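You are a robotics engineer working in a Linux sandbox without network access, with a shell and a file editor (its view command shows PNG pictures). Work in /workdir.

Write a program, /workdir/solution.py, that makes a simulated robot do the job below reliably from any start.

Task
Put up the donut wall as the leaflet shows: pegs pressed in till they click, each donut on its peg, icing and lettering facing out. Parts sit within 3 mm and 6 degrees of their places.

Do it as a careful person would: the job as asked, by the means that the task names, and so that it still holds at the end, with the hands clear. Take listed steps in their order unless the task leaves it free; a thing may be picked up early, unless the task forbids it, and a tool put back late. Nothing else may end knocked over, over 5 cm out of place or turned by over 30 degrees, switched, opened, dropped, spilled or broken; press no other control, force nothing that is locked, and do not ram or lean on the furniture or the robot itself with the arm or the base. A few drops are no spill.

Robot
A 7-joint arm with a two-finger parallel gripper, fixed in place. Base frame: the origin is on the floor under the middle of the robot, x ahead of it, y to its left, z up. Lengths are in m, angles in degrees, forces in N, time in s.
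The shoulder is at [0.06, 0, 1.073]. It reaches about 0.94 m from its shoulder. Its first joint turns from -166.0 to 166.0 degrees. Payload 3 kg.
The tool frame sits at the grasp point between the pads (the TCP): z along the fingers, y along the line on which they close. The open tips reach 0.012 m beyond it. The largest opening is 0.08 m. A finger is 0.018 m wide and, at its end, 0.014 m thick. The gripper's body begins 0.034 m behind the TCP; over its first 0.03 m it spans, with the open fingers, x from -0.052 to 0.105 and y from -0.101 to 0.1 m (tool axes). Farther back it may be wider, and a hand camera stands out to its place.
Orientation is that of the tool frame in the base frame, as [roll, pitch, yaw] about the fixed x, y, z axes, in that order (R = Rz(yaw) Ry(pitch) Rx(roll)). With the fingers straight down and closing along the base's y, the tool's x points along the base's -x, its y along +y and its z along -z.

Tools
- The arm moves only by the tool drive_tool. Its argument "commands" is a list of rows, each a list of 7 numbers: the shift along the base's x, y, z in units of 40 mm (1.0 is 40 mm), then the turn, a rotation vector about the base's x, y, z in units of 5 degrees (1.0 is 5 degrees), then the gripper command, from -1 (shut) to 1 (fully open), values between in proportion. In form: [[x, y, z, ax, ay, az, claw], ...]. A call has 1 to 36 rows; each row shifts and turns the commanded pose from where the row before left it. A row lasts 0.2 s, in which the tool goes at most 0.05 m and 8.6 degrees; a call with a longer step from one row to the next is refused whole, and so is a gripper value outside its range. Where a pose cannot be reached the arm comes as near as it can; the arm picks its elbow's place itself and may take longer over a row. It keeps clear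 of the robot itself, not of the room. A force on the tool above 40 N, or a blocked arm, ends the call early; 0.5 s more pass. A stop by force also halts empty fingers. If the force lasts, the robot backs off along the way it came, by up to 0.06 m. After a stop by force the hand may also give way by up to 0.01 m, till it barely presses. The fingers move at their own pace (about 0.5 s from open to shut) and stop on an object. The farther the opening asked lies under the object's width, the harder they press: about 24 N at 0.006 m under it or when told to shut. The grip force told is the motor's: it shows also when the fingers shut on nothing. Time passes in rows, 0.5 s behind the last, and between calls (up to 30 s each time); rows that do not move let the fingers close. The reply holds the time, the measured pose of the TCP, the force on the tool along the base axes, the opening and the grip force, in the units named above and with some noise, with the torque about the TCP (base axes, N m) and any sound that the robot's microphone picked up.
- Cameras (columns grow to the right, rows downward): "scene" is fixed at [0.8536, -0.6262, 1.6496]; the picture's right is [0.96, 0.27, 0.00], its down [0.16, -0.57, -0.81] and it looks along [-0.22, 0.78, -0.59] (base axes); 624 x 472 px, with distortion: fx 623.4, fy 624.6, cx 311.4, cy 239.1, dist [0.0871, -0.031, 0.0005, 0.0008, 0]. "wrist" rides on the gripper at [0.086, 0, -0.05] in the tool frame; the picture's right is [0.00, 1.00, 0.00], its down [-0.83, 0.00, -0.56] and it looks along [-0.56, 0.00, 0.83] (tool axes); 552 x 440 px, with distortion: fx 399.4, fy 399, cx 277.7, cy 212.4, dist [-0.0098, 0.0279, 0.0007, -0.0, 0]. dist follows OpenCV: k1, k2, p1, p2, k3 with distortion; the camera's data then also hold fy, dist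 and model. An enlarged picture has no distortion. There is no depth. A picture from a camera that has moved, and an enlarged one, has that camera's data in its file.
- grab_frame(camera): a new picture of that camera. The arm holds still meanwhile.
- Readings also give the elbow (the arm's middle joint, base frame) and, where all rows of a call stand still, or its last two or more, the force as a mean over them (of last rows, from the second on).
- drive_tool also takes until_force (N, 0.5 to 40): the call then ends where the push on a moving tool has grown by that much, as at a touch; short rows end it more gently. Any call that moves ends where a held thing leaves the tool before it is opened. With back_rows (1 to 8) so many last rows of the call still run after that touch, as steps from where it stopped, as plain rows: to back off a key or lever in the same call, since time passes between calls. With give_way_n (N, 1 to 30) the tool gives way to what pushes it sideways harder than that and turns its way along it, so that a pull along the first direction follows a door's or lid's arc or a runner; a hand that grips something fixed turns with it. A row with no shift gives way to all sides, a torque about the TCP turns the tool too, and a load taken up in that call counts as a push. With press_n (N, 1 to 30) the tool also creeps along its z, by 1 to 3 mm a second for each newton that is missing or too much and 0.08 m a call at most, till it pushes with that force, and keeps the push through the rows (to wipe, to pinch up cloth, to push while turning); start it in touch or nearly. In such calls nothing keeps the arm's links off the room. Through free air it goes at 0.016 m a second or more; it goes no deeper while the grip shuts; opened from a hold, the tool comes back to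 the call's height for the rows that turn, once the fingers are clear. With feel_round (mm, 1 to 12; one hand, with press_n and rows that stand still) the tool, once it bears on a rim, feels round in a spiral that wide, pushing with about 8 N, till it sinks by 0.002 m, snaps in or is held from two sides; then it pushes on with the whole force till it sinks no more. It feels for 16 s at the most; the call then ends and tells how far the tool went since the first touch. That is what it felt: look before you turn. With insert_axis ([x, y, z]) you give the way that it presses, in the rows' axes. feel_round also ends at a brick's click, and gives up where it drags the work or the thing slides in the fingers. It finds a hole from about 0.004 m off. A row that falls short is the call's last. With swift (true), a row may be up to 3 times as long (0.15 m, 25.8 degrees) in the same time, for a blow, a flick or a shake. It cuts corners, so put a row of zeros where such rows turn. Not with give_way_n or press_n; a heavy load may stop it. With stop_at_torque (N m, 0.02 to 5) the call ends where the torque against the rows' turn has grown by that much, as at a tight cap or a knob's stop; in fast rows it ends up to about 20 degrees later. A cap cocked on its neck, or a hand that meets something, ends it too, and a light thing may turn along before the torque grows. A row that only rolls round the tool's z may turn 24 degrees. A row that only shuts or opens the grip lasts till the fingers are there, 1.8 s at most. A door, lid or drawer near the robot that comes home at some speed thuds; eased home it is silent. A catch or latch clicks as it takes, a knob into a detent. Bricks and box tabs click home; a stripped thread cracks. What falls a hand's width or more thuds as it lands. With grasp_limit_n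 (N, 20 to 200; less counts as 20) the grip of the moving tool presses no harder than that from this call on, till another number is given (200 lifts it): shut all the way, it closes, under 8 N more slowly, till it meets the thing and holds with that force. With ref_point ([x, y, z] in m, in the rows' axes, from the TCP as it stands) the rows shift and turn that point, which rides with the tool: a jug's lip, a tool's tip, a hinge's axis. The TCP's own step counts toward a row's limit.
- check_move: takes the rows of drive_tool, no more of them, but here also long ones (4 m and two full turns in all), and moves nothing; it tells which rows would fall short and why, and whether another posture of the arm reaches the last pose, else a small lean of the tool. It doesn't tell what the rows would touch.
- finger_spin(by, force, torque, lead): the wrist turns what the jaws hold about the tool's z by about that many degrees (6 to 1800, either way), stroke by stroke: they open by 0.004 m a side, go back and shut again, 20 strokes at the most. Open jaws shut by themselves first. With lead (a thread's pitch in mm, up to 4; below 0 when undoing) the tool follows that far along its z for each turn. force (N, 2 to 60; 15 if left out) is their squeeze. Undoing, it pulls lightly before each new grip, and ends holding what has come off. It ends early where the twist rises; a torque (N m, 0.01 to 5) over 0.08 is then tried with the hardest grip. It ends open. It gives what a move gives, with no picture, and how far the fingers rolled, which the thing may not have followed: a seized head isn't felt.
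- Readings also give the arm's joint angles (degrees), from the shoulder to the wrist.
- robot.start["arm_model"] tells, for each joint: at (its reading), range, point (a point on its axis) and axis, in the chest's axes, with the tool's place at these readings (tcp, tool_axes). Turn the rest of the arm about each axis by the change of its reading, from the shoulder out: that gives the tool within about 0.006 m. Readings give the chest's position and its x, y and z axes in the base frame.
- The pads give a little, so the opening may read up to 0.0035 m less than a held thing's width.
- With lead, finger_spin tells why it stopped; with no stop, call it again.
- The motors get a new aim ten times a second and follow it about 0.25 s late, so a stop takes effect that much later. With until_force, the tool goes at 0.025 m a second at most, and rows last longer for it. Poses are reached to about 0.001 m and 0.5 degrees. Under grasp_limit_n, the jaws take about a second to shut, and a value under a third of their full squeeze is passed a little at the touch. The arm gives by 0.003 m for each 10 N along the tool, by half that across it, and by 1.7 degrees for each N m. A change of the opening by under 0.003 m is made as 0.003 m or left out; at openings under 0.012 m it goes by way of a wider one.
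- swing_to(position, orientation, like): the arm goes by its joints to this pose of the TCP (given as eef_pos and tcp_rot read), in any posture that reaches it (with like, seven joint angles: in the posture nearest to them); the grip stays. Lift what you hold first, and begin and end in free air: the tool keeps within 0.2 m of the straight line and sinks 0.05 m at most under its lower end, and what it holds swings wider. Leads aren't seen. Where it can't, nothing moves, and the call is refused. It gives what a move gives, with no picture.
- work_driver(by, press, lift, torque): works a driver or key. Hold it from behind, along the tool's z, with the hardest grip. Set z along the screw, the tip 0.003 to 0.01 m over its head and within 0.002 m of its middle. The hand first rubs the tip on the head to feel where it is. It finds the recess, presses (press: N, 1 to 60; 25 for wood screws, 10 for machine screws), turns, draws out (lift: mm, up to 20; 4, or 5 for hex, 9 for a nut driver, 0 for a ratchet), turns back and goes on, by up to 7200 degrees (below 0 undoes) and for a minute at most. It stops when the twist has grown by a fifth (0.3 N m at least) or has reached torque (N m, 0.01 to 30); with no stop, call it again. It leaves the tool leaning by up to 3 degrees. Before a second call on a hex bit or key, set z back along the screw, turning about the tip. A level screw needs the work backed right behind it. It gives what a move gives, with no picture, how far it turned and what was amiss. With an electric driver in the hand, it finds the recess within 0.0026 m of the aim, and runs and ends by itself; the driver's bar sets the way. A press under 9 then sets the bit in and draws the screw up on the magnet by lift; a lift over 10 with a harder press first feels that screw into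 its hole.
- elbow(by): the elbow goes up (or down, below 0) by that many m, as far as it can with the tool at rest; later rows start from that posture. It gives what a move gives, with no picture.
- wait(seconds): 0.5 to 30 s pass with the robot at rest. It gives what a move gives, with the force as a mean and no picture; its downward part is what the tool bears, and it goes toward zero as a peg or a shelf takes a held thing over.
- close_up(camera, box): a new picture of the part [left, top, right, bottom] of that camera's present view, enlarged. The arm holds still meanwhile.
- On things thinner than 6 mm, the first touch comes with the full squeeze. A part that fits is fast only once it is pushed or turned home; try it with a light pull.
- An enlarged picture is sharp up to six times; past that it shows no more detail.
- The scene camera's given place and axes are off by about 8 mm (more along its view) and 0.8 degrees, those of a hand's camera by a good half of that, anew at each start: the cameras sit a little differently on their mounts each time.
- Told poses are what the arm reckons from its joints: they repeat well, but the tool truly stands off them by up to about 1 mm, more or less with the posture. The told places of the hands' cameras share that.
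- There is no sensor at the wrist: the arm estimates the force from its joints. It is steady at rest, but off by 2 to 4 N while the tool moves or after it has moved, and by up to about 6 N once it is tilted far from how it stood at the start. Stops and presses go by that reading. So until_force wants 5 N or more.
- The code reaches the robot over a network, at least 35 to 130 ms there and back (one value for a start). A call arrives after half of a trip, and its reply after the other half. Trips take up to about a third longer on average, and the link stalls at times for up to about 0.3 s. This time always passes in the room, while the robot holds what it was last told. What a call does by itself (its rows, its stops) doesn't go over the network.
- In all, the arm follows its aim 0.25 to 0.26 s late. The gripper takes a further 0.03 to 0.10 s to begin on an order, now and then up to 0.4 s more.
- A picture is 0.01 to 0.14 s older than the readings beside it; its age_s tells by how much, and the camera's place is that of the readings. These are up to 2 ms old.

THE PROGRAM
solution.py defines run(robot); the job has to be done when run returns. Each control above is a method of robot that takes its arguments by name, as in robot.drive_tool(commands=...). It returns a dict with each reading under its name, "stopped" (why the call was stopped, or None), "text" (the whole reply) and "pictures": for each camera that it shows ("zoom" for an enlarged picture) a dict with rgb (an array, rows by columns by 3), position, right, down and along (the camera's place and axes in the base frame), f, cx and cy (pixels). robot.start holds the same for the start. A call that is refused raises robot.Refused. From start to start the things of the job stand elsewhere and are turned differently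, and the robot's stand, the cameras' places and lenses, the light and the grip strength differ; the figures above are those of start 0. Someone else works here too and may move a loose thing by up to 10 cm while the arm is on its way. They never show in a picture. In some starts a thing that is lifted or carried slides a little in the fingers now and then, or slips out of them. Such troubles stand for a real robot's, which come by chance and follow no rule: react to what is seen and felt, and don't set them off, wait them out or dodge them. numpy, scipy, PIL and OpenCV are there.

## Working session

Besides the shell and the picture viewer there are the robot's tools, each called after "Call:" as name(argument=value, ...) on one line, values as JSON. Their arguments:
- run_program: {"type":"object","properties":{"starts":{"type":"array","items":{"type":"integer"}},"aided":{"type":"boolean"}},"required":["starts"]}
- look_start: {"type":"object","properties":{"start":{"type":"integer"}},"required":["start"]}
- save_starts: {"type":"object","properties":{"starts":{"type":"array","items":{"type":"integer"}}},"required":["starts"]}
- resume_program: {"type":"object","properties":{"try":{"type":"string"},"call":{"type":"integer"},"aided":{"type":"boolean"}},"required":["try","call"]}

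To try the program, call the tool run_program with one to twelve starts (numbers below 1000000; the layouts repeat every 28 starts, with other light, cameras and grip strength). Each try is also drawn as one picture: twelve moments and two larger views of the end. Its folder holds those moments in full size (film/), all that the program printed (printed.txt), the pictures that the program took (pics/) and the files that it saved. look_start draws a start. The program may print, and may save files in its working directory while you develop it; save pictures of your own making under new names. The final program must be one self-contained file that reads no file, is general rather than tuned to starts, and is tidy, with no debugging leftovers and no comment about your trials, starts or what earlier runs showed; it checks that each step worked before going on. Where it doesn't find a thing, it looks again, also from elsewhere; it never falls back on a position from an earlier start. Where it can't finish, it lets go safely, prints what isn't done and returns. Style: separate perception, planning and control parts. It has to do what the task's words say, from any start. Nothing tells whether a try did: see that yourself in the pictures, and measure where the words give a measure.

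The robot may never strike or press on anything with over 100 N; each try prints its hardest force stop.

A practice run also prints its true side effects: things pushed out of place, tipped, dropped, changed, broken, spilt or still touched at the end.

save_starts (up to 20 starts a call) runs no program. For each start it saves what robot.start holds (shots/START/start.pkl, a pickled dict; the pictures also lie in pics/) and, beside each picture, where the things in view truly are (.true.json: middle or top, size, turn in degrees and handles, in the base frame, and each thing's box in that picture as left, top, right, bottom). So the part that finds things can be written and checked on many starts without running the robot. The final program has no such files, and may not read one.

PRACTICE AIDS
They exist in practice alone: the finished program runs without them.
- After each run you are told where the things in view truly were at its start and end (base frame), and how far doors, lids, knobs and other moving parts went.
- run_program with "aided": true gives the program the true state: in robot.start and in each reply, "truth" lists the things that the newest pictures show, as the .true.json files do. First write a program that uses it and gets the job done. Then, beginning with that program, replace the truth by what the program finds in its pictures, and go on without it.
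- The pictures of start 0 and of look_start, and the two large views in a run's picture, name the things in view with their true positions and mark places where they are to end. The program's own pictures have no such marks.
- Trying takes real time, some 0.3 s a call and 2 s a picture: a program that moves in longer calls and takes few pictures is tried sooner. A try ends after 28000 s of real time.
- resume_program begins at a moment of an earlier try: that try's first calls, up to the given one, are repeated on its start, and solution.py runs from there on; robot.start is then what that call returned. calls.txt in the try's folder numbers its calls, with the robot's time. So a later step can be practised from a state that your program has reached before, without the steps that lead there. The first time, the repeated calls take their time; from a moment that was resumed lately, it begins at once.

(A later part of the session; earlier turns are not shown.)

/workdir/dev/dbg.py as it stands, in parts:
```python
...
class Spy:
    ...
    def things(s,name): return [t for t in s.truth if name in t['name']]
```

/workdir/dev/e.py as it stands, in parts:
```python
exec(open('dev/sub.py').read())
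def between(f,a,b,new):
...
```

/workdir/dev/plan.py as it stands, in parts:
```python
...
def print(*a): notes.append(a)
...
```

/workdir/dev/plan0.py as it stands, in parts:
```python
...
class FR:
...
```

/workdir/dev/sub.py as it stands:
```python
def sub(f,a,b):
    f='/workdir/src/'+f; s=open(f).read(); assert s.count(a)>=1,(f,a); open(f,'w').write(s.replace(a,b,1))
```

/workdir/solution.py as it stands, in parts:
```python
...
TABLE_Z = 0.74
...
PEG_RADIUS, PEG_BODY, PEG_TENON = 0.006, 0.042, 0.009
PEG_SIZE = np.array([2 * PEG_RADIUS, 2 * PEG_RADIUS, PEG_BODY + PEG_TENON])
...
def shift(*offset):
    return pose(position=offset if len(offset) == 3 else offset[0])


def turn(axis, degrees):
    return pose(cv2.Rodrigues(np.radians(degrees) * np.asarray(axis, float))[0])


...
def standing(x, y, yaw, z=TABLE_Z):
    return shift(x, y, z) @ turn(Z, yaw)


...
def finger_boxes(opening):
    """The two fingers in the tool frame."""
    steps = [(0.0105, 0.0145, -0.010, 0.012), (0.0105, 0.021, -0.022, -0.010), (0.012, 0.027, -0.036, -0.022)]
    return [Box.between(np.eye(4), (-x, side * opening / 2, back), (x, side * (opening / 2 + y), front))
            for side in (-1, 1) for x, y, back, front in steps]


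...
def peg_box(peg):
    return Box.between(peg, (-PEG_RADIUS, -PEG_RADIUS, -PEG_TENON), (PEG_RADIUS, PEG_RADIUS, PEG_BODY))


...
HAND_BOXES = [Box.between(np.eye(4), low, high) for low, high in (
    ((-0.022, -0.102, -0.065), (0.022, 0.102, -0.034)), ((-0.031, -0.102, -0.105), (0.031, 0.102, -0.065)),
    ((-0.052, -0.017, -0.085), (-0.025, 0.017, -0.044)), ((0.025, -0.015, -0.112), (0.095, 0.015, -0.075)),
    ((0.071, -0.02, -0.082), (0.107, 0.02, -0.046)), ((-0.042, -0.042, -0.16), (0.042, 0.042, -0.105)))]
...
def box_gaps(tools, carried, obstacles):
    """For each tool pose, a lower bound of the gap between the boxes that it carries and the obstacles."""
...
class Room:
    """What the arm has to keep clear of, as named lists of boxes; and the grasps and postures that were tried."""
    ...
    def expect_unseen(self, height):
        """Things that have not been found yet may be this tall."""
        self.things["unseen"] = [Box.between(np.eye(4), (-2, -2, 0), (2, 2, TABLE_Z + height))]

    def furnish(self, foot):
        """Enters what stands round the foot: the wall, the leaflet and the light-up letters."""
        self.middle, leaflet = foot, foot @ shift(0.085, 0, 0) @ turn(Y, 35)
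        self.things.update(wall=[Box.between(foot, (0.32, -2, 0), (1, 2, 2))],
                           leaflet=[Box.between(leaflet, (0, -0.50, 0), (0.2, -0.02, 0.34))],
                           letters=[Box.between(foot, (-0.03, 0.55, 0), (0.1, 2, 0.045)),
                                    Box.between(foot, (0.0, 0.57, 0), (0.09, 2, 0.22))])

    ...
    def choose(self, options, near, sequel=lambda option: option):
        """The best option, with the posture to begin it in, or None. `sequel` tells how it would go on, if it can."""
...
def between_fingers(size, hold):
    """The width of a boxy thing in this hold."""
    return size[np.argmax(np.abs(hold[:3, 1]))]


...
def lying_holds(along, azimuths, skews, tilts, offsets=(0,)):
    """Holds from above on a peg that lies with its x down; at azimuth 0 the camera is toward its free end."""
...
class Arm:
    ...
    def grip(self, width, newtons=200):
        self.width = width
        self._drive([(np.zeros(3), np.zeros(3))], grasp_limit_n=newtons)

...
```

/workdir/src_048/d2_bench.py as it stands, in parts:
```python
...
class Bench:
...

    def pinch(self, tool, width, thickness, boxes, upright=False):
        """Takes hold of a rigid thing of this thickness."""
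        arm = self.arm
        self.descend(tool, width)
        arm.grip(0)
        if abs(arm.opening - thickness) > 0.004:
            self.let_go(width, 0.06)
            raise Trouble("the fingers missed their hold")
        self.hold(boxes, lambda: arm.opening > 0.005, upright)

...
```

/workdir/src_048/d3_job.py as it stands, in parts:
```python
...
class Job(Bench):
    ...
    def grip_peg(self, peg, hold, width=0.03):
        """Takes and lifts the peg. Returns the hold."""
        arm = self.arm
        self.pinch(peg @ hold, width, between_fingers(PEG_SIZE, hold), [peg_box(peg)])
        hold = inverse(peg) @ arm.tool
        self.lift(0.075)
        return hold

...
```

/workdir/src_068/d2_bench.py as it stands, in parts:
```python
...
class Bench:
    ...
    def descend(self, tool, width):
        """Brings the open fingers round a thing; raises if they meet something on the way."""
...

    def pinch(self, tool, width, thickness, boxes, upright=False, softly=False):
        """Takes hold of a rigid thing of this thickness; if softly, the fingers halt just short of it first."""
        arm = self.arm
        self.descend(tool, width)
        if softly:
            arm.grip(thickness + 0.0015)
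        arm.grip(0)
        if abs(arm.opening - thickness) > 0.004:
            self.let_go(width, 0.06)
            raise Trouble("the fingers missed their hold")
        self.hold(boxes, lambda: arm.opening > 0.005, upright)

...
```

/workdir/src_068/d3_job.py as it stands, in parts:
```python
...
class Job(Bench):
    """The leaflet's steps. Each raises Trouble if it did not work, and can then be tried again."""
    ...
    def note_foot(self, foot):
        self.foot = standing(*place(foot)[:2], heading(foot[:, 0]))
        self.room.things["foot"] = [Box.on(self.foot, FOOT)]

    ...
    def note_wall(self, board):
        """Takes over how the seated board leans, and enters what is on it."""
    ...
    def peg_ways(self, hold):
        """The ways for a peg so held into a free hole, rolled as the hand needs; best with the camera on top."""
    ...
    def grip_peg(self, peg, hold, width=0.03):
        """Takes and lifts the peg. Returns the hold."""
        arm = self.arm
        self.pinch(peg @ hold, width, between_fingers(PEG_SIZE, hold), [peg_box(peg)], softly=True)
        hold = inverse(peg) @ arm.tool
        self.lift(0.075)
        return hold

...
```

View /workdir/dev/g.png

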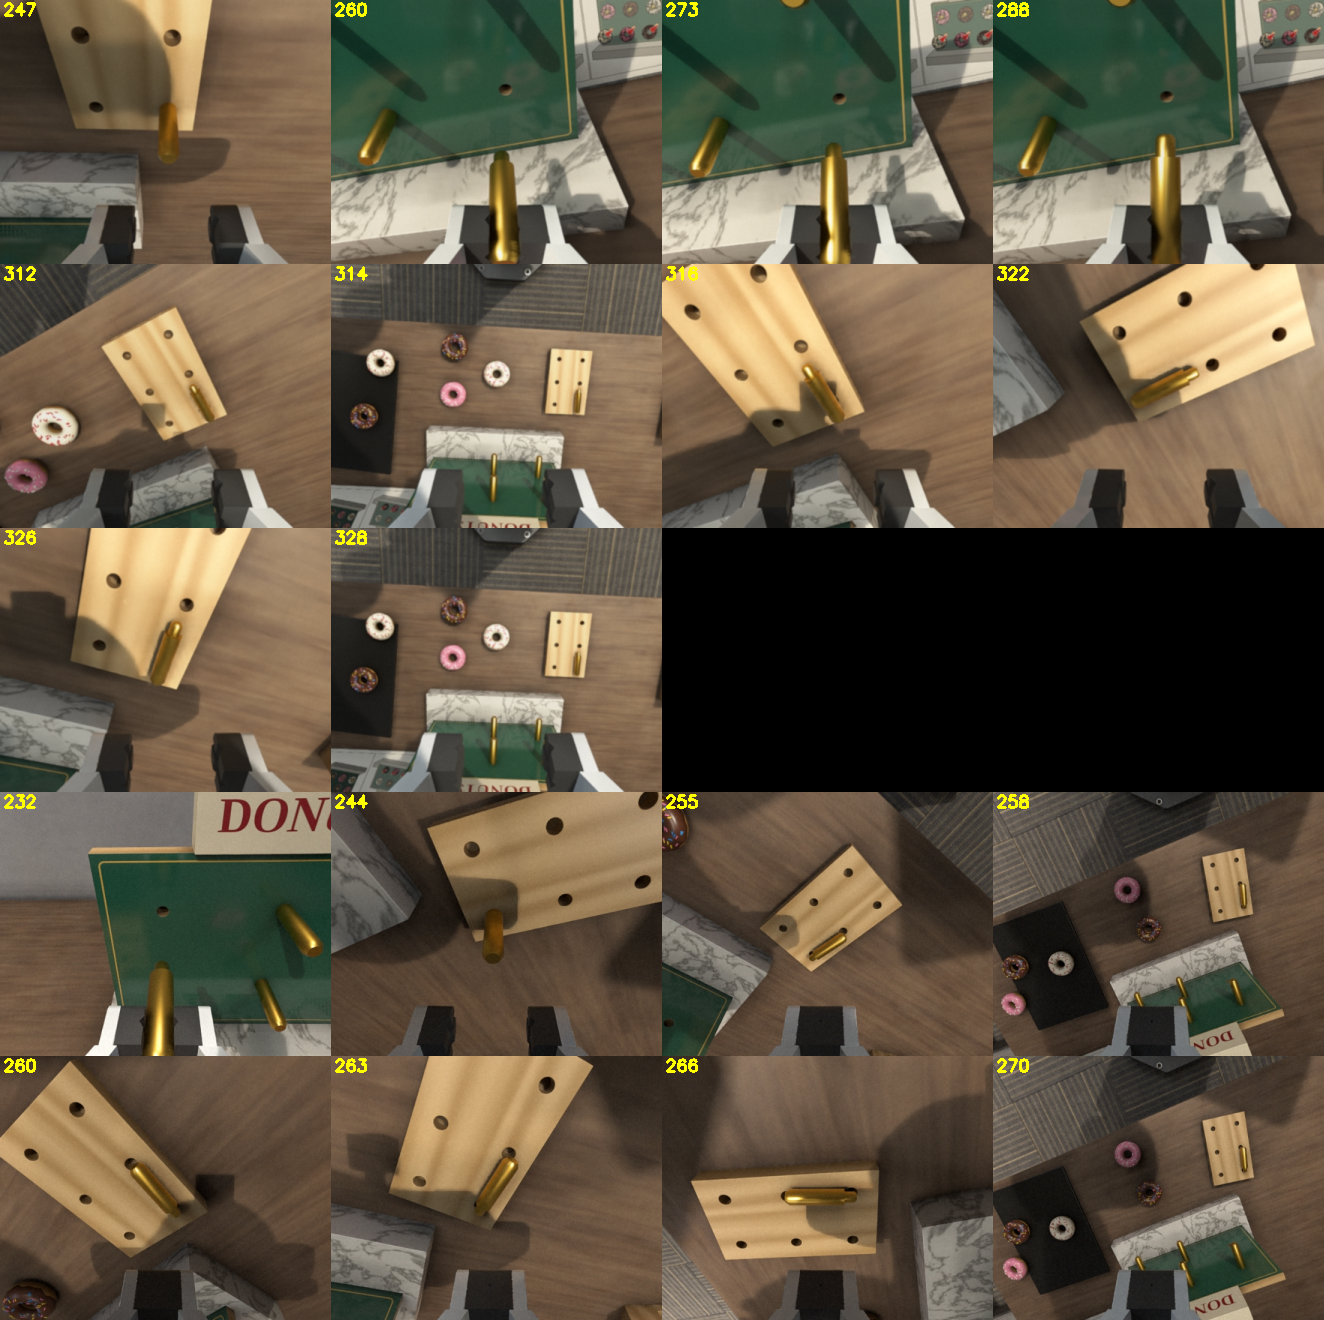

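```bash
cd /workdir && cat src/b5_fallen.py
```

```text
# ------------------------------------------------------------------------------------------------
# Perception: things that have fallen, and may lie in any way
# ------------------------------------------------------------------------------------------------
def is_white_icing(plan):
    """White like the marble, but near a red sprinkle."""
    specks = ndimage.white_tophat(cv2.GaussianBlur(plan.warm - plan.gold, (0, 0), 0.6), 5) > 8
    return (np.abs(plan.gold) < 12) & (plan.warm < 12) & (plan.light > 24) & ndimage.binary_dilation(specks, None, 4)


PAINTS = {"brass": lambda plan: ndimage.binary_fill_holes(is_brass(plan.warm, plan.gold)),
          "dough": lambda plan: (plan.gold > 12) & (plan.warm > 21),
          "pink": lambda plan: (plan.gold < -22) & (plan.warm > 12),
          "brown": lambda plan: (plan.gold < -8) & (plan.warm > 12),
          "white": is_white_icing,
          "cream": lambda plan: ndimage.binary_fill_holes(is_cream(plan))}

# A thing's surface points for each of its paints, from its middle; that middle in its own frame; the
# attitudes to try; its outline; the poses in which it looks much the same; and the size of a cell.
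Shape = collections.namedtuple("Shape", "surfaces middle attitudes outline twins cell")


def turned(profile, spacing):
    """Points on the surface that a line of (radius, z) sweeps round the z axis."""
    line = np.concatenate([np.linspace(a, b, 2 + int(np.linalg.norm(np.subtract(a, b)) / spacing))[1:]
                           for a, b in zip(profile, profile[1:])])
    return np.array([radius * bearing(angle) + z * Z for radius, z in line
                     for angle in np.linspace(0, 360, 1 + int(2 * np.pi * radius / spacing), endpoint=False)])


def all_directions(count=200):
    """Poses whose z axes are spread evenly over all directions."""
    return [along_axis(np.sqrt(1 - z * z) * bearing(137.508 * k) + z * Z, np.zeros(3))
            for k, z in enumerate(np.linspace(-1, 1, count))]


def lying_peg_outline(eye):
    side = unit(np.cross(Z, eye))
    tenon = [edge(HOLE_RADIUS * out - 0.002 * Z, HOLE_RADIUS * out - PEG_TENON * Z, -out, BRASS, 0.0015)
             for out in (-side, side)]
    return np.concatenate([peg_outline(eye), *tenon])


@functools.cache
def peg_shape():
    middle = (PEG_BODY - PEG_TENON) / 2 * Z
    profile = [(0, -PEG_TENON), (0.003, -PEG_TENON), (0.004, -0.007), (0.004, 0), (PEG_RADIUS, 0),
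               (PEG_RADIUS, PEG_BODY - 0.002), (0.004, PEG_BODY), (0, PEG_BODY)]
    return Shape({"brass": turned(profile, 0.0007) - middle}, middle, all_directions(), lying_peg_outline,
                 [np.eye(4), shift(2 * middle) @ turn(X, 180)], 0.001)


@functools.cache
def donut_shape(colour):
    half = (DONUT_RADIUS - DONUT_HOLE) / 2
    points = turned([(DONUT_HOLE + half, 0) + bearing(angle)[:2] * (half, DONUT_HEIGHT / 2)
                     for angle in range(0, 361, 6)], 0.0014)
    return Shape({colour: points[points[:, 2] > -0.001], "dough": points[points[:, 2] <= -0.001]}, np.zeros(3),
                 all_directions(), lambda eye: donut_outline(eye, colour), [np.eye(4)], 0.002)


@functools.cache
def sign_shape():
    points = Box(np.eye(4), SIGN).filled(0.002)
    attitudes = [turn(Z, yaw) @ turn(X, tilt) @ turn(Y, roll) for yaw in range(0, 180, 8)
                 for tilt, roll in [(90, 0)] + list(itertools.product(either_way(15), (0, 45, 90, 135)))]
    return Shape({"cream": points[(np.abs(points) > SIGN / 2 - 1e-4).any(1)]}, SIGN[2] / 2 * Z, attitudes,
                 lambda eye: box_outline(SIGN, eye, None), [np.eye(4)], 0.003)


def painted(plan, picture, paints, known):
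    """For each paint: 1 where the plan shows it, -1 where it shows none of them, 0 elsewhere and on known things."""
    beyond, clear = 2 * plan.points - picture.eye, plan.shown.copy()
    for box in known:
        clear &= ~box.grown(0.003).hides(picture.eye, beyond)
    masks = [ndimage.binary_closing(PAINTS[paint](plan)) for paint in paints]
    bare = ~ndimage.binary_closing(np.any(masks, 0), iterations=2)
    return [np.float32(clear & mask) - (clear & bare) for mask in masks]


def patches(picture, shape, known, foot):
    """The places on the table or the foot that show a good deal of one of the shape's paints, the likeliest first."""
    plan, found = Plan(picture, ground(picture, TABLE_Z + 0.037), 0.45, 0.002), []
    area = sum(len(points) for points in shape.surfaces.values()) * shape.cell ** 2 / 8
    for layer in painted(plan, picture, shape.surfaces, known):
        labels, _ = ndimage.label(ndimage.binary_opening((layer > 0) & picture.looks_down_on(plan.points)))
        for label, size in enumerate(np.bincount(labels.ravel()) * plan.cell ** 2 / area):
            if label and 0.12 < size < 3:
                pixel = picture.project(plan.points[labels == label].mean(0))
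                low, high = (picture.at_height(pixel, TABLE_Z + height) for height in (0.015, FOOT[2] + 0.012))
                found.append((abs(np.log(size)), high if foot.holds(high - 0.02 * Z, -0.005) else low))
    return [spot for _, spot in sorted(found, key=lambda item: item[0])]


class Sighting:
    """What a picture shows of a shape's paints round a spot, drawn on the plane there that faces the camera."""

    def __init__(self, picture, shape, spot, margin, known=()):
        self.points = np.concatenate(list(shape.surfaces.values()))
        self.paints = np.repeat(np.arange(len(shape.surfaces)), [len(points) for points in shape.surfaces.values()])
        self.half = int(1.4 * np.linalg.norm(self.points, axis=1).max() / shape.cell)
        self.plan = Plan(picture, along_axis(picture.eye - spot, spot), (self.half + 0.5) * shape.cell + margin,
                         shape.cell)
        self.layers = painted(self.plan, picture, shape.surfaces, known)
        self.distance = np.linalg.norm(picture.eye - spot)

    def cells(self, points, limit):
        """Where points, given from the spot, fall in a square of cells that reaches so far; and their depths."""
        local = points @ self.plan.frame[:3, :3]
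        flat = local[:, :2] * self.distance / (self.distance - local[:, 2:]) / self.plan.cell
        return (np.round(flat).astype(int).clip(-limit, limit) + limit).T, local[:, 2]

    def agreement(self, attitude):
        """For each shift of the shape so turned, the area with the right paint less that without; and its own area."""
        cells, depths = self.cells(self.points @ attitude[:3, :3].T, self.half)
        stencil, order = np.full((2 * self.half + 1,) * 2, -1), np.argsort(depths)
        stencil[tuple(cells[:, order])] = self.paints[order]
        return (sum(cv2.matchTemplate(layer, np.float32(stencil == paint), cv2.TM_CCORR)
                    for paint, layer in enumerate(self.layers)),
                np.sum(stencil >= 0))


def likeness(pictures, shape, thing, known=()):
    """From -1 to 1, how well the pictures' colours agree with the shape at this pose."""
    sums = [Sighting(picture, shape, carry(thing, shape.middle), 0, known).agreement(thing) for picture in pictures]
    return sum(score.item() for score, _ in sums) / sum(area for _, area in sums)


def lies_there(picture, shape, thing):
    """Whether the picture agrees with the shape at this pose, as far as it can tell without depth."""
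    again, support, _ = fit([picture], shape.outline, thing, [0.003, 0.003, 0.003, 3, 3, 3], 0.004, swell=0.5)
    aside = np.linalg.norm(np.cross(place(again) - place(thing), unit(place(thing) - picture.eye)))
    print("lies there", round(support, 2), round(aside, 4), round(likeness([picture], shape, thing), 2))  # DEV
    return aside < 0.004 and support > (0.4 if likeness([picture], shape, thing) > 0.1 else 0.7)


def above_table(thing, shape):
    """The pose, raised if it has the shape reach into the table."""
    lowest = carry(thing, np.concatenate(list(shape.surfaces.values())) + shape.middle)[:, 2].min()
    return shift(0, 0, max(TABLE_Z - lowest, 0)) @ thing


def locate(pictures, shape, spot, known):
    """The pose of the shape that lies near the spot, from pictures taken from several sides; or None."""
    for margin in (0.045, 0.012):
        sightings = [Sighting(picture, shape, spot, margin, known) for picture in pictures]
        offsets = grid(*[np.linspace(-margin, margin, 41)] * 3)
        offsets = offsets[offsets[:, 2] + spot[2] > TABLE_Z + 0.003]
        scores = [np.array([sighting.agreement(attitude)[0] for attitude in shape.attitudes]) for sighting in sightings]
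        cells = [sighting.cells(offsets, score.shape[1] // 2)[0] for sighting, score in zip(sightings, scores)]
        likely = np.argsort(-sum(score.max(0)[tuple(at)] for score, at in zip(scores, cells)))[:2000]
        totals = sum(score[:, at[0, likely], at[1, likely]] for score, at in zip(scores, cells))
        attitude, offset = np.unravel_index(np.argmax(totals), totals.shape)
        spot = spot + offsets[likely[offset]]
    guess = shift(spot) @ shape.attitudes[attitude] @ shift(-shape.middle)
    fits = [fit(pictures, shape.outline, guess @ twin, [0.003, 0.003, 0.003, 8, 8, 8], 0.005, swell=0.5)[:2]
            for twin in shape.twins]
    thing, support = max(fits, key=lambda found: found[1] + likeness(pictures, shape, found[0], known))
    print("located", place(thing), [(round(s, 2), round(likeness(pictures, shape, t, known), 2)) for t, s in fits])  # DEV
    enough = 0.5 if likeness(pictures, shape, thing, known) > 0.2 else 0.85
    return above_table(thing, shape) if support > enough else None
```

```bash
cd /workdir && sed -n 95,291p src/c1_kin.py
```

```text
    local = np.einsum("bji,...bj->...bi", frames[:, :3, :3], points[..., None, :] - frames[:, :3, 3])
    return np.linalg.norm(np.maximum(np.abs(local) - half, 0), axis=-1)


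def box_gaps(tools, carried, obstacles):
    """For each tool pose, a lower bound of the gap between the boxes that it carries and the obstacles."""
    (frames, own), (others, other) = stacked(carried), stacked(obstacles)
    frames = tools[:, None] @ frames
    gaps = point_gaps(frames[..., :3, 3], others, other) - np.linalg.norm(own, axis=1)[:, None]
    near = np.nonzero(gaps < 0.05)
    frames, own, others, other = frames[near[:2]], own[near[1]], others[near[2]], other[near[2]]
    axes = frames[:, :3, :3].swapaxes(1, 2) @ others[:, :3, :3]
    offset, size = np.einsum("nji,nj->ni", frames[:, :3, :3], others[:, :3, 3] - frames[:, :3, 3]), np.abs(axes)
    gap = np.maximum((np.abs(offset) - own - np.einsum("nij,nj->ni", size, other)).max(1),
                     (np.abs(np.einsum("nij,ni->nj", axes, offset)) - other
                      - np.einsum("nij,ni->nj", size, own)).max(1))
    for i, j in itertools.product(range(3), repeat=2):
        a, b, c, d = (i + 1) % 3, (i + 2) % 3, (j + 1) % 3, (j + 2) % 3
        across = (np.abs(offset[:, b] * axes[:, a, j] - offset[:, a] * axes[:, b, j])
                  - own[:, a] * size[:, b, j] - own[:, b] * size[:, a, j]
                  - other[:, c] * size[:, i, d] - other[:, d] * size[:, i, c])
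        length = np.sqrt(np.maximum(1 - axes[:, i, j] ** 2, 0))
        gap = np.where(length > 0.05, np.maximum(gap, across / np.maximum(length, 0.05)), gap)
    gaps[near] = np.maximum(gaps[near], gap)
    return gaps.min((1, 2))


def arm_gaps(joints, obstacles):
    """For each posture, the gap between the arm's links and the obstacles or the arm's own column."""
    links = forward(joints)[1]
    balls = np.stack([links[link][1] + links[link][0] @ np.array(at) for link, at, _ in ARM_BALLS], 1)
    radii = np.array([radius for _, _, radius in ARM_BALLS])
    room = point_gaps(balls, *stacked(obstacles)).min(-1) - radii
    above = np.maximum(balls[:, 6:, 2] - SHOULDER[2], 0)
    column = np.hypot(np.linalg.norm(balls[:, 6:, :2] - SHOULDER[:2], axis=-1), above) - radii[6:] - 0.1
    return np.minimum(room.min(1), column.min(1))


# A way to do something: the tool's poses in turn, how it holds a thing, and the posture to begin in.
Option = collections.namedtuple("Option", "cost tools hold joints", defaults=(None, None))


class Room:
    """What the arm has to keep clear of, as named lists of boxes; and the grasps and postures that were tried."""

    def __init__(self):
        self.things = {"table": [Box.between(np.eye(4), (-2, -2, 0), (2, 2, TABLE_Z))],
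                       "mast": [Box.between(np.eye(4), (-0.21, 0.11, 0), (-0.09, 0.23, 2))]}
        self.middle, self.grasps_tried, self.postures_missed = np.eye(4), [], []
        self.expect_unseen(0.23)

    def expect_unseen(self, height):
        """Things that have not been found yet may be this tall."""
        self.things["unseen"] = [Box.between(np.eye(4), (-2, -2, 0), (2, 2, TABLE_Z + height))]

    def furnish(self, foot):
        """Enters what stands round the foot: the wall, the leaflet and the light-up letters."""
        self.middle, leaflet = foot, foot @ shift(0.085, 0, 0) @ turn(Y, 35)
        self.things.update(wall=[Box.between(foot, (0.32, -2, 0), (1, 2, 2))],
                           leaflet=[Box.between(leaflet, (0, -0.50, 0), (0.2, -0.02, 0.34))],
                           letters=[Box.between(foot, (-0.03, 0.55, 0), (0.1, 2, 0.045)),
                                    Box.between(foot, (0.0, 0.57, 0), (0.09, 2, 0.22))])

    def supposing(self, **changes):
        """The room as it would be after these changes."""
        room = copy.copy(self)
        room.things = {**self.things, **changes}
        return room

    def boxes(self, but=()):
        return [box for name, boxes in self.things.items() if name not in but for box in boxes]

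    def boxes_of(self, *names):
        return [box for name in names for box in self.things.get(name, [])]

    def hand_gap(self, tools, opening, load=(), but=()):
        return box_gaps(np.reshape(tools, (-1, 4, 4)), HAND_BOXES + finger_boxes(opening) + list(load), self.boxes(but))

    def inside(self, points):
        """How far points lie within the table's edges."""
        x, y, _ = np.moveaxis(carry(inverse(self.middle), points), -1, 0)
        return np.min([x + 0.295, 0.3 - x, y + 0.455, 0.7 - y], 0)

    def exposure(self, joints):
        """How high a carried thing is over the table; near and beyond its edges that counts for more."""
        points = forward(joints)[0][:, :3, 3]
        return points[:, 2] - TABLE_Z + 2 * np.maximum(0.07 - self.inside(points), 0)

    def gap(self, joints, opening, load, up=None):
        """The clearance of each posture; none where the tool's direction `up` leans too far."""
        tools = forward(joints)[0]
        own = Box.between(shift(SHOULDER), (-0.1, -0.1, -0.4), (0.1, 0.1, 0.1))
        carried = HAND_BOXES + finger_boxes(opening) + list(load)
        gap = np.minimum(box_gaps(tools, carried, self.boxes() + [own]), arm_gaps(joints, self.boxes()))
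        return gap if up is None else np.where(tools[:, 2, :3] @ up > 0.85, gap, -1)

    def follow(self, tools, near=None):
        """The best posture from which the arm can run through these poses in turn, and its cost."""
        joints = cost = None
        for tool in reversed(tools):
            here = postures(tool)
            if not len(here):
                return None, np.inf
            gap = arm_gaps(here, self.boxes())
            own = (8 * np.maximum(0.25 - leeway(here), 0) + 40 * np.maximum(0.04 - gap, 0)
                   + 4 * np.maximum(SHOULDER[2] + 0.05 - forward(here)[1][1][1][:, 2], 0)
                   + 4 * sum(joint_distance(here, missed) < 0.6 for missed in self.postures_missed))
            own[gap < 0.008] = np.inf
            if joints is not None:
                way = joint_distance(here[:, None], joints)
                own = np.maximum(own, (cost + np.where(way < 1.0, 0.3 * way, np.inf)).min(1))
            joints, cost = here, own
        if near is not None:
            cost = cost + 0.3 * joint_distance(joints, near)
        return (joints[np.argmin(cost)], cost.min()) if np.isfinite(cost.min()) else (None, np.inf)

    def choose(self, options, near, sequel=lambda option: option):
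        """The best option, with the posture to begin it in, or None. `sequel` tells how it would go on, if it can."""
        best, lowest = None, np.inf
        for option in sorted(options, key=lambda option: option.cost):
            if option.cost >= lowest:
                break
            joints, effort = self.follow(option.tools, near)
            option = option._replace(joints=joints)
            then = option.cost + effort < lowest and sequel(option)
            total = option.cost + effort + 0.3 * joint_distance(joints, then.joints) if then else np.inf
            if total < lowest:
                best, lowest = option, total
        return best

    def choose_first(self, options, near, sequel):
        """As `choose`, for sequels that take long to work out: the easiest option that can go on, and its sequel."""
        ways = [(option, *self.follow(option.tools, near))
                for option in sorted(options, key=lambda option: option.cost)[:150]]
        for option, joints, effort in sorted(ways, key=lambda way: way[0].cost + way[2]):
            then = np.isfinite(effort) and sequel(option._replace(joints=joints))
            if then:
                return option._replace(joints=joints), then
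        return None, None

    def route(self, start, goal, held, margin, detour, random):
        """Postures by which the arm gets to the goal with this margin, or None. `held` is as for `gap`.

        The exposure stays within `detour` of that at the ends. A tree grows from either end till the two meet.
        """
        ends = np.array([start, goal])
        end_gaps, ceiling = self.gap(ends, *held), self.exposure(ends).max() + detour

        def advance(first, second):
            """How far the arm gets from one posture toward another, and whether that is all the way."""
            way = np.linspace(first, second, 2 + int(joint_distance(first, second) / 0.04))
            need = np.minimum(margin, (end_gaps - 0.004 + 2 * margin * joint_distance(way[:, None], ends)).min(1))
            for k in range(0, len(way), 16):
                stretch = way[k:k + 16]
                blocked = np.flatnonzero((self.gap(stretch, *held) < need[k:k + 16])
                                         | (self.exposure(stretch) > ceiling))
                if len(blocked):
                    return way[max(k + blocked[0] - 3, 0)], False
            return second, True

        def grow(tree, target):
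            path = min(tree, key=lambda path: joint_distance(path[-1], target))
            reached, arrived = advance(path[-1], target)
            if joint_distance(reached, path[-1]) > 0.05 or arrived:
                path = path + [reached]
                tree.append(path)
            return path, arrived

        def straighten(path):
            path = [stop for a, b in zip(path, path[1:]) for stop in np.linspace(a, b, 4)[:-1]] + path[-1:]
            kept = [0]
            while kept[-1] < len(path) - 1:
                direct = (k for k in range(len(path) - 1, kept[-1] + 1, -1) if advance(path[kept[-1]], path[k])[1])
                kept.append(next(direct, kept[-1] + 1))
            return [path[k] for k in kept]

        if advance(start, goal)[1]:
            return [goal]
        trees, upward = ([[start]], [[goal]]), []
        for (rise, draw), end in itertools.product(((0.05, 0), (0.15, 0), (0.15, 0.2), (0.28, 0), (0.28, 0.2)), ends):
            tool = forward(end)[0]
            higher = postures(shift(rise * Z + draw * (SHOULDER - place(tool))) @ tool)
            upward.append(higher[np.argmin(joint_distance(higher, end))] if len(higher) else end)
        for count in range(600):
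            side = count % 2
            around = trees[side][random.integers(len(trees[side]))][-1]
            target = (around + 0.4 * random.random() * (ends[1 - side] - around)
                      + 0.6 * random.random() * random.standard_normal(7))
            target = upward[count] if count < len(upward) else np.clip(target, LIMITS[:, 0] + 0.1, LIMITS[:, 1] - 0.1)
            path, _ = grow(trees[side], np.maximum(target, [-9, -9, -9, 0.6, -9, -9, -9]))
            other, met = grow(trees[1 - side], path[-1])
            if met:
                path = path + other[-2::-1]
                return straighten(straighten(path if side else path[::-1])[::-1])[1:]
        return None
```

```bash
cd /workdir && sed -n 76,100p src/c2_grasps.py; sed -n 128,180p src/c2_grasps.py; sed -n 168,200p src/d2_bench.py; grep -n "def plan_move" -A40 src/d*.py | cut -d- -f2- | cut -c1-135; grep -n "plan_move\|choose_first" src/*.py; cat dev/off.py
```

```text
def round_holds(height, tilts=(0,)):
    """Holds from above on a round thing, from every side; tilted ones are shallower."""
    return [(0.06 * abs(tilt),
             downward((0, 0, 0), azimuth) @ turn(Y, tilt) @ shift(0, 0, -height - 0.00012 * abs(tilt)))
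            for azimuth in range(0, 360, 15) for tilt in tilts]


def lying_holds(along, azimuths, skews, tilts, offsets=(0,)):
    """Holds from above on a peg that lies with its x down; at azimuth 0 the camera is toward its free end."""
    return [(0.02 * abs(tilt) + 0.04 * abs(skew) + 600 * spare + 150 * abs(offset), shift(0, 0, along) @ turn(Y, -90)
             @ downward((0, 0, 0.007 + 0.00012 * min(abs(tilt), 30) + spare), azimuth + skew) @ shift(offset, 0, 0)
             @ turn(Y, tilt))
            for azimuth, skew, tilt, offset, spare
            in itertools.product(azimuths, skews, tilts, offsets, (0.0003, 0.0015, 0.003))]


BOARD_HOLDS = [(cost + 100 * abs(hold[1, 3]), hold)
               for cost, hold in edge_holds((0.190, 0.194, 0.198), either_way(0.02), either_way(8, 16, 24, 32, 40))]
SIGN_HOLDS = edge_holds((0.033, 0.037), either_way(0.02), either_way(10, 20, 30))
SIGN_FETCHES = edge_holds((0.030, 0.037), either_way(0.017, 0.034, 0.048), (-20, 0, 20, 28, 35, 42), either_way(20, 32),
                          either_way(12, 21, 28))
PEG_HOLDS_BY_TILT = [[(0.15 * tilt, downward((0, 0, PEG_BODY - 0.008), azimuth) @ turn(Y, -tilt))
                      for azimuth in range(0, 360, 15)] for tilt in (0, 10, 20)]
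DONUT_HOLDS = round_holds(0.004, (*either_way(12, 24, 36), 48))

    return shift(SIGN[1] / 2 * Z) @ turn(X, 90 * np.sign(hold[1, 3])) @ shift(-SIGN[2] / 2 * Z)


def on_its_side(hold):
    """The pose over a spot in which a peg lies, and the same hold on it with the hand on top."""
    hold = pinched(hold) if hold[0, 2] > 0.8 else hold
    return shift(PEG_RADIUS * Z) @ turn(Y, 90), turn(Z, -heading(hold[:, 2])) @ hold


def laying(hold):
    """The best pose over a spot in which to let go of a donut so held, so that it ends icing up; and its cost.

    The hand may keep it from lying level or from touching the table; then it topples or sinks the rest of the way.
    """
    hand, ways = np.concatenate([box.filled(1) for box in HAND_BOXES + finger_boxes(0.072)]), []
    for tilt in either_way(15, 30, 45, 55, 62, 68):
        resting = DONUT_HEIGHT / 2 + 0.018 * abs(np.sin(np.radians(tilt))) + 0.002
        height = max(resting, 0.006 - carry(turn(Y, tilt) @ hold, hand)[:, 2].min())
        ways.append((0.03 * abs(tilt) + 150 * (height - resting), shift(0, 0, height) @ turn(Y, tilt)))
    return min(ways, key=lambda way: way[0])


def free_places(room, clearance, hold, boxes):
    """The ways to set a thing down on bare table. The hold and its boxes are given from the spot for it."""
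    outline = np.concatenate([box.filled(0.012) for box in boxes])
    hand = np.concatenate([box.moved(hold).filled(0.02) for box in HAND_BOXES + finger_boxes(0.07)])
    spots = carry(room.middle, grid(np.r_[-0.23:-0.09:0.022], np.r_[-0.4:0.4:0.03], [0]))
    things = [shift(spot) @ turn(Z, yaw) for spot in spots[clearance(spots) > 0.03] for yaw in range(0, 360, 24)]
    spaces = [clearance(carry(thing, outline)).min() * clearance(carry(thing, hand[hand[:, 2] < 0.015])).all()
              for thing in things]
    options = [Option(40 * max(0.04 - space, 0) + 15 * max(0.12 - room.inside(place(thing)), 0)
                      + 3 * abs(np.linalg.norm((place(thing) - SHOULDER)[:2]) - 0.52),
                      [shift(0, 0, 0.06) @ thing @ hold, thing @ hold, thing @ hold @ shift(0, 0, -0.06)], thing)
               for thing, space in zip(things, spaces) if space > 0.008]
    if not options:
        return []
    gaps = room.hand_gap([option.tools[1:] for option in options], 0.07, but=("table", "unseen")).reshape(-1, 2).min(1)
    usable = (gaps > 0.012) & within_reach(np.array([option.tools[1] for option in options]))
    return sorted(itertools.compress(options, usable), key=lambda option: option.cost)[:150]


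def way_up(room, tool, carried, height):
    """The two poses by which the hand lifts what it carries; from under the pegs, it draws it out first."""
    overhead = room.boxes_of("hung pegs", "hung donuts")
    ways = [[shift(rise * Z - out * room.middle[:3, 0]) @ tool for rise in (first, height)]
            for out in (0, 0.015, 0.03, 0.045, 0.06) for first in (0.02, 0.01, 0.004)]

    def gap(way):
        path = np.concatenate([np.linspace(start, end, 8)[1:] for start, end in zip([tool, *way], way)])
        return min(box_gaps(path, carried, overhead).min(), 0.003) if overhead else 0

    return max(ways, key=gap)


    def see_table(self):
        """A wide picture of the table before the foot."""
        picture = next(self.survey(["front"]), None)
        if not picture:
            raise Trouble("found no view of the table")
        self.see_donuts(picture)
        return picture

    def plan_move(self, table, options, resting, boxes, sequel=lambda thing: True):
        """One of these grasps, and a place that is free in the picture and from which the sequel is possible; or Nones.

        `resting` turns a grasp's hold into the thing's pose over a spot and the hold in which it is let go there.
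        """
        clearance, room, places = clearance_in(table), self.room.supposing(unseen=[], sign=[]), {}

        def place_for(option):
            rest, hold = resting(option.hold)
            key = (rest @ hold).round(3).tobytes(), rest.round(3).tobytes()
            if key not in places:
                spots = [spot._replace(hold=spot.hold @ rest)
                         for spot in free_places(room, clearance, rest @ hold, boxes(rest))]
                places[key] = room.choose_first(spots, option.joints, lambda spot: sequel(spot.hold))[0]
            return places[key]

        return self.room.choose_first(options, self.arm.joints, place_for)

    def put_down(self, option):
        """Sets the held thing down in one of the free places."""
        self.arm.travel(option.joints)
        self.arm.move(shift(0, 0, 0.025) @ option.tools[1])
        self.set_down(option.tools[1])
src/d2_bench.py:177:    def plan_move(self, table, options, resting, boxes, sequel=lambda thing: True):
178-        """One of these grasps, and a place that is free in the picture and from which the sequel is possible; or Nones.
179-
180-        `resting` turns a grasp's hold into the thing's pose over a spot and the hold in which it is let go there.
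181-        """
182-        clearance, room, places = clearance_in(table), self.room.supposing(unseen=[], sign=[]), {}
183-
184-        def place_for(option):
185-            rest, hold = resting(option.hold)
186-            key = (rest @ hold).round(3).tobytes(), rest.round(3).tobytes()
187-            if key not in places:
188-                spots = [spot._replace(hold=spot.hold @ rest)
189-                         for spot in free_places(room, clearance, rest @ hold, boxes(rest))]
190-                places[key] = room.choose_first(spots, option.joints, lambda spot: sequel(spot.hold))[0]
191-            return places[key]
192-
193-        return self.room.choose_first(options, self.arm.joints, place_for)
194-
195-    def put_down(self, option):
196-        """Sets the held thing down in one of the free places."""
197-        self.arm.travel(option.joints)
198-        self.arm.move(shift(0, 0, 0.025) @ option.tools[1])
199-        self.set_down(option.tools[1])
src/c1_kin.py:225:    def choose_first(self, options, near, sequel):
src/d2_bench.py:177:    def plan_move(self, table, options, resting, boxes, sequel=lambda thing: True):
src/d2_bench.py:190:                places[key] = room.choose_first(spots, option.joints, lambda spot: sequel(spot.hold))[0]
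src/d2_bench.py:193:        return self.room.choose_first(options, self.arm.joints, place_for)
src/d3_job.py:274:            option, spot = self.plan_move(table, options,
src/d3_job.py:394:        return room.choose_first(grasps(room, peg, FALLEN_PEG_HOLDS, 0.03, 0.055, 0.03), self.arm.joints,
src/d3_job.py:406:                option, spot = self.plan_move(self.see_table(), grasps(self.room, peg, PEG_FETCHES, 0.066, 0.055, 0.03),
src/d3_job.py:592:        option, spot = self.plan_move(table, options, lambda hold: (laying(upright_hold(hold))[1], upright_hold(hold)),
"""offline: a Job for an unaided run, calibrated from its own pictures"""
exec(open('/workdir/dev/plan0.py').read().split('def world')[0])
def offline(run,foot,cal):
    fs={int(os.path.basename(f).split('_')[0]):f for f in glob.glob('runs/%s/pics/*_wrist.png'%run)}
    pics=[P(fs[n]) for n in cal]
    g=white_balance(pics,foot); pics=[P(fs[n],gain=g) for n in cal]
    foot,mount,sup=calibrate(pics,foot); g=white_balance([P(fs[n],mount) for n in cal],foot)
    job=Job(FR); job.note_foot(foot); job.table=job.foot; job.room.furnish(job.foot)
    return job,(lambda n:P(fs[n],mount,0.08,g)),sorted(fs)
```

```bash
cd /workdir && for r in 031 041 042 048 068; do n=$(ls -d runs/${r}_* 2>/dev/null | wc -l); echo "run $r starts $n: peg slips $(cat runs/${r}_*/printed.txt | grep -c 'press peg: it slipped') | no click $(cat runs/${r}_*/printed.txt | grep -c 'did not click') | donut slips $(cat runs/${r}_*/printed.txt | grep -c -E 'donut: (it slipped|the donut has left)') | sign/board slips $(cat runs/${r}_*/printed.txt | grep -c -E '(sign|board): it slipped')"; done; grep -l "did not click" runs/*/printed.txt runs/*/log.txt 2>/dev/null; sed -n 1,60p dev/plan0.py; grep -n "HAND_BOXES =" -A14 src/*.py | cut -d- -f3-; grep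 -n "def note_wall" -A22 src/d3_job.py
```

```text
run 031 starts 12: peg slips 2 | no click 0 | donut slips 5 | sign/board slips 0
run 041 starts 12: peg slips 0 | no click 0 | donut slips 1 | sign/board slips 0
run 042 starts 12: peg slips 2 | no click 0 | donut slips 2 | sign/board slips 2
run 048 starts 12: peg slips 3 | no click 0 | donut slips 2 | sign/board slips 0
run 068 starts 12: peg slips 8 | no click 2 | donut slips 0 | sign/board slips 1
runs/068_start233/printed.txt
runs/068_start235/printed.txt
exec(open('/workdir/dev/lib.py').read())
exec(''.join(open(f).read() for f in sorted(glob.glob('/workdir/src/d*.py'))))
class FR:
    start=dict(tcp_rot=[-180,0,-180],eef_pos=[0.2154,0.4126,1.0658],opening=0.08,grip_force=0); start['joint angles']=[69.3,-18,0,138.8,0,59.1,69.4]
def world(run,stage):
    S=shots(run); job=Job(FR); foot=np.array(json.load(open(run+'/state.json'))['foot']); job.note_foot(foot); job.table=job.foot; job.room.furnish(foot)
    T=[i for i in S if i['kind']=='scene'][-1]['truth']+[t for i in S[:12] for t in i['truth']]
    g=lambda n:[t for t in T if n in t['name']][0]
    job.board_up=True; job.sign_up=stage>0; job.pegs_in=set(range(1,6)) if stage==1 else set(range(6)) if stage>1 else set(); job.note_wall(job.seat)
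    h=g('board holder'); job.room.things['board holder']=[Box.on(standing(*h['centre'][:2],h['yaw']),BOARD_HOLDER)]
    h=g('peg holder'); job.peg_holder=standing(*h['centre'][:2],h['yaw']); job.note_pegs([]); job.room.expect_unseen(0.022 if stage else 0.06)
    tgt=carry(foot,(-0.15,0,0)); best=min((i for i in S if i['kind']=='wrist' and 'survey' in i['tag']),key=lambda i:np.linalg.norm(place(ground(pic_of(i),TABLE_Z))-tgt))
    pic=pic_of(best); job.see_table=lambda:pic; job.off=np.linalg.norm(place(ground(pic,TABLE_Z))-tgt)
    return job,pic
class Done(Exception): pass
def done(*a): raise Done(a)
rng=np.random.default_rng(int(sys.argv[2]) if len(sys.argv)>2 and sys.argv[2].isdigit() else 0); print0=print; notes=[]
src/c1_kin.py:14:HAND_BOXES = [Box.between(np.eye(4), low, high) for low, high in (
    ((-0.022, -0.102, -0.065), (0.022, 0.102, -0.034)), ((-0.031, -0.102, -0.105), (0.031, 0.102, -0.065)),
    ((-0.052, -0.017, -0.085), (-0.025, 0.017, -0.044)), ((0.025, -0.015, -0.112), (0.095, 0.015, -0.075)),
    ((0.071, -0.02, -0.082), (0.107, 0.02, -0.046)), ((-0.042, -0.042, -0.16), (0.042, 0.042, -0.105)))]


def spin(angle, i, j):
    """Rotation matrices that turn axis i toward axis j."""
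    result = np.zeros(np.shape(angle) + (3, 3))
    result[..., 3 - i - j, 3 - i - j] = 1
    result[..., i, i] = result[..., j, j] = np.cos(angle)
    result[..., j, i], result[..., i, j] = np.sin(angle), -np.sin(angle)
    return result


161:    def note_wall(self, board):
162-        """Takes over how the seated board leans, and enters what is on it."""
163-        self.board = self.seat @ turn(Y, np.clip(lean_of(board), -ROCK, ROCK))
164-        self.room.things.update({
165-            "board": board_boxes(self.board),
166-            "hung sign": [Box.on(self.board @ shift(0, 0, BOARD[2]), SIGN)] * self.sign_up,
167-            "hung pegs": [peg_box(on_wall(self.board, index)) for index in self.pegs_in],
168-            "hung donuts": [box for index in self.donuts_on for box in donut_boxes(donut_place(self.board, index))]})
169-
170-    def see_wall(self, picture):
171-        """The board's pose as this picture has it."""
172-        board = fit_wall(picture, [self.seat, self.board], set(range(len(HOLES))) - self.pegs_in,
173-                         self.pegs_in - self.donuts_on)
174-        if board is None:
175-            raise Trouble("the board is not where it was")
176-        print("wall", (place(inverse(self.seat) @ board) * 1000).round(1), difference(np.eye(4), inverse(self.seat) @ board)[1].round(1))  # DEV
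177-        self.note_wall(board)
178-        return board
179-
180-    def wall_views(self, sides):
181-        """Pictures of the wall from the front and so far to the sides, in all of which the board is at self.board."""
182-        pictures, boards = [], []
183-        for side in sides:
```

```bash
cd /workdir && python - <<'EOF'
exec(open('dev/sub.py').read())
sub('d2_bench.py','''    def pinch(self, tool, width, thickness, boxes, upright=False, softly=False):
        """Takes hold of a rigid thing of this thickness; if softly, the fingers halt just short of it first."""
        arm = self.arm
        self.descend(tool, width)
        if softly:
            arm.grip(thickness + 0.0015)
        arm.grip(0)''','''    def pinch(self, tool, width, thickness, boxes, upright=False):
        """Takes hold of a rigid thing of this thickness."""
        arm = self.arm
        self.descend(tool, width)
        arm.grip(0)''')
sub('d3_job.py','between_fingers(PEG_SIZE, hold), [peg_box(peg)], softly=True)','between_fingers(PEG_SIZE, hold), [peg_box(peg)])')
EOF
sh mkfinal.sh; diff solution.py dev/final_048.py
cat > dev/last0.py <<'EOF'
exec(open('/workdir/dev/plan0.py').read().split('def world')[0])
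import time
def make(foot,free):
    job=Job(FR); job.note_foot(foot); job.table=job.foot; job.room.furnish(job.foot)
    job.board_up=job.sign_up=True; job.pegs_in=set(range(6))-set(free); job.note_wall(job.seat); job.room.expect_unseen(0.022)
    return job
FEET=[(.488,.467,45),(.629,.467,45),(.417,.467,45),(.488,.325,45),(.7,.325,45),(.559,.608,45),(.629,.255,45),(.625,.135,0),(.825,-.165,0)]
if __name__=='__main__':
  for az,tilts in ((0,(0,-12,-20,-27,-35)),(180,(20,30,40,50,58,65))):
    for tilt in tilts:
      for along in (0.035,):
        hold=lying_holds(along,(az,),(0,),(tilt,))[0][1]
        peg=shift(0.5,0.2,TABLE_Z+PEG_RADIUS)@turn(Y,90)
        h=box_gaps((peg@hold)[None],HAND_BOXES+finger_boxes(0.03),Room().things['table'])[0]
        out=''
        for free in (3,4,5):
            n=g=0
            for f in FEET:
                job=make(standing(*f),[free]); w=job.peg_ways(hold); g=max(g,len(w))
                n+=job.room.choose(w,None) is not None
            out+=' | hole %d rolls %2d feet %d/9'%(free,g,n)
        print(az,tilt,along,'table gap %.4f'%h,out,flush=True)
EOF
timeout 500 python dev/last0.py
```

```text
unused numpy 16
2707 lines; longest 120
1841d1840
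<             self.room.grasps_tried += [tool] * 2  # it would meet the same thing again, so it counts threefold
0 0 0.035 table gap 0.0013  | hole 3 rolls  0 feet 0/9 | hole 4 rolls  0 feet 0/9 | hole 5 rolls  0 feet 0/9
0 -12 0.035 table gap 0.0008  | hole 3 rolls  0 feet 0/9 | hole 4 rolls  0 feet 0/9 | hole 5 rolls  0 feet 0/9
0 -20 0.035 table gap 0.0008  | hole 3 rolls  0 feet 0/9 | hole 4 rolls  0 feet 0/9 | hole 5 rolls  0 feet 0/9
0 -27 0.035 table gap 0.0011  | hole 3 rolls  0 feet 0/9 | hole 4 rolls  0 feet 0/9 | hole 5 rolls  0 feet 0/9
0 -35 0.035 table gap -0.0068  | hole 3 rolls  0 feet 0/9 | hole 4 rolls  0 feet 0/9 | hole 5 rolls  0 feet 0/9
180 20 0.035 table gap 0.0008  | hole 3 rolls  0 feet 0/9 | hole 4 rolls  0 feet 0/9 | hole 5 rolls  0 feet 0/9
180 30 0.035 table gap 0.0013  | hole 3 rolls  0 feet 0/9 | hole 4 rolls  0 feet 0/9 | hole 5 rolls  0 feet 0/9
180 40 0.035 table gap 0.0010  | hole 3 rolls  0 feet 0/9 | hole 4 rolls  0 feet 0/9 | hole 5 rolls  0 feet 0/9
180 50 0.035 table gap 0.0011  | hole 3 rolls  1 feet 9/9 | hole 4 rolls  0 feet 0/9 | hole 5 rolls  1 feet 9/9
180 58 0.035 table gap -0.0039  | hole 3 rolls  6 feet 9/9 | hole 4 rolls  5 feet 9/9 | hole 5 rolls  6 feet 9/9
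180 65 0.035 table gap -0.0116  | hole 3 rolls  5 feet 9/9 | hole 4 rolls  5 feet 9/9 | hole 5 rolls  5 feet 9/9
```

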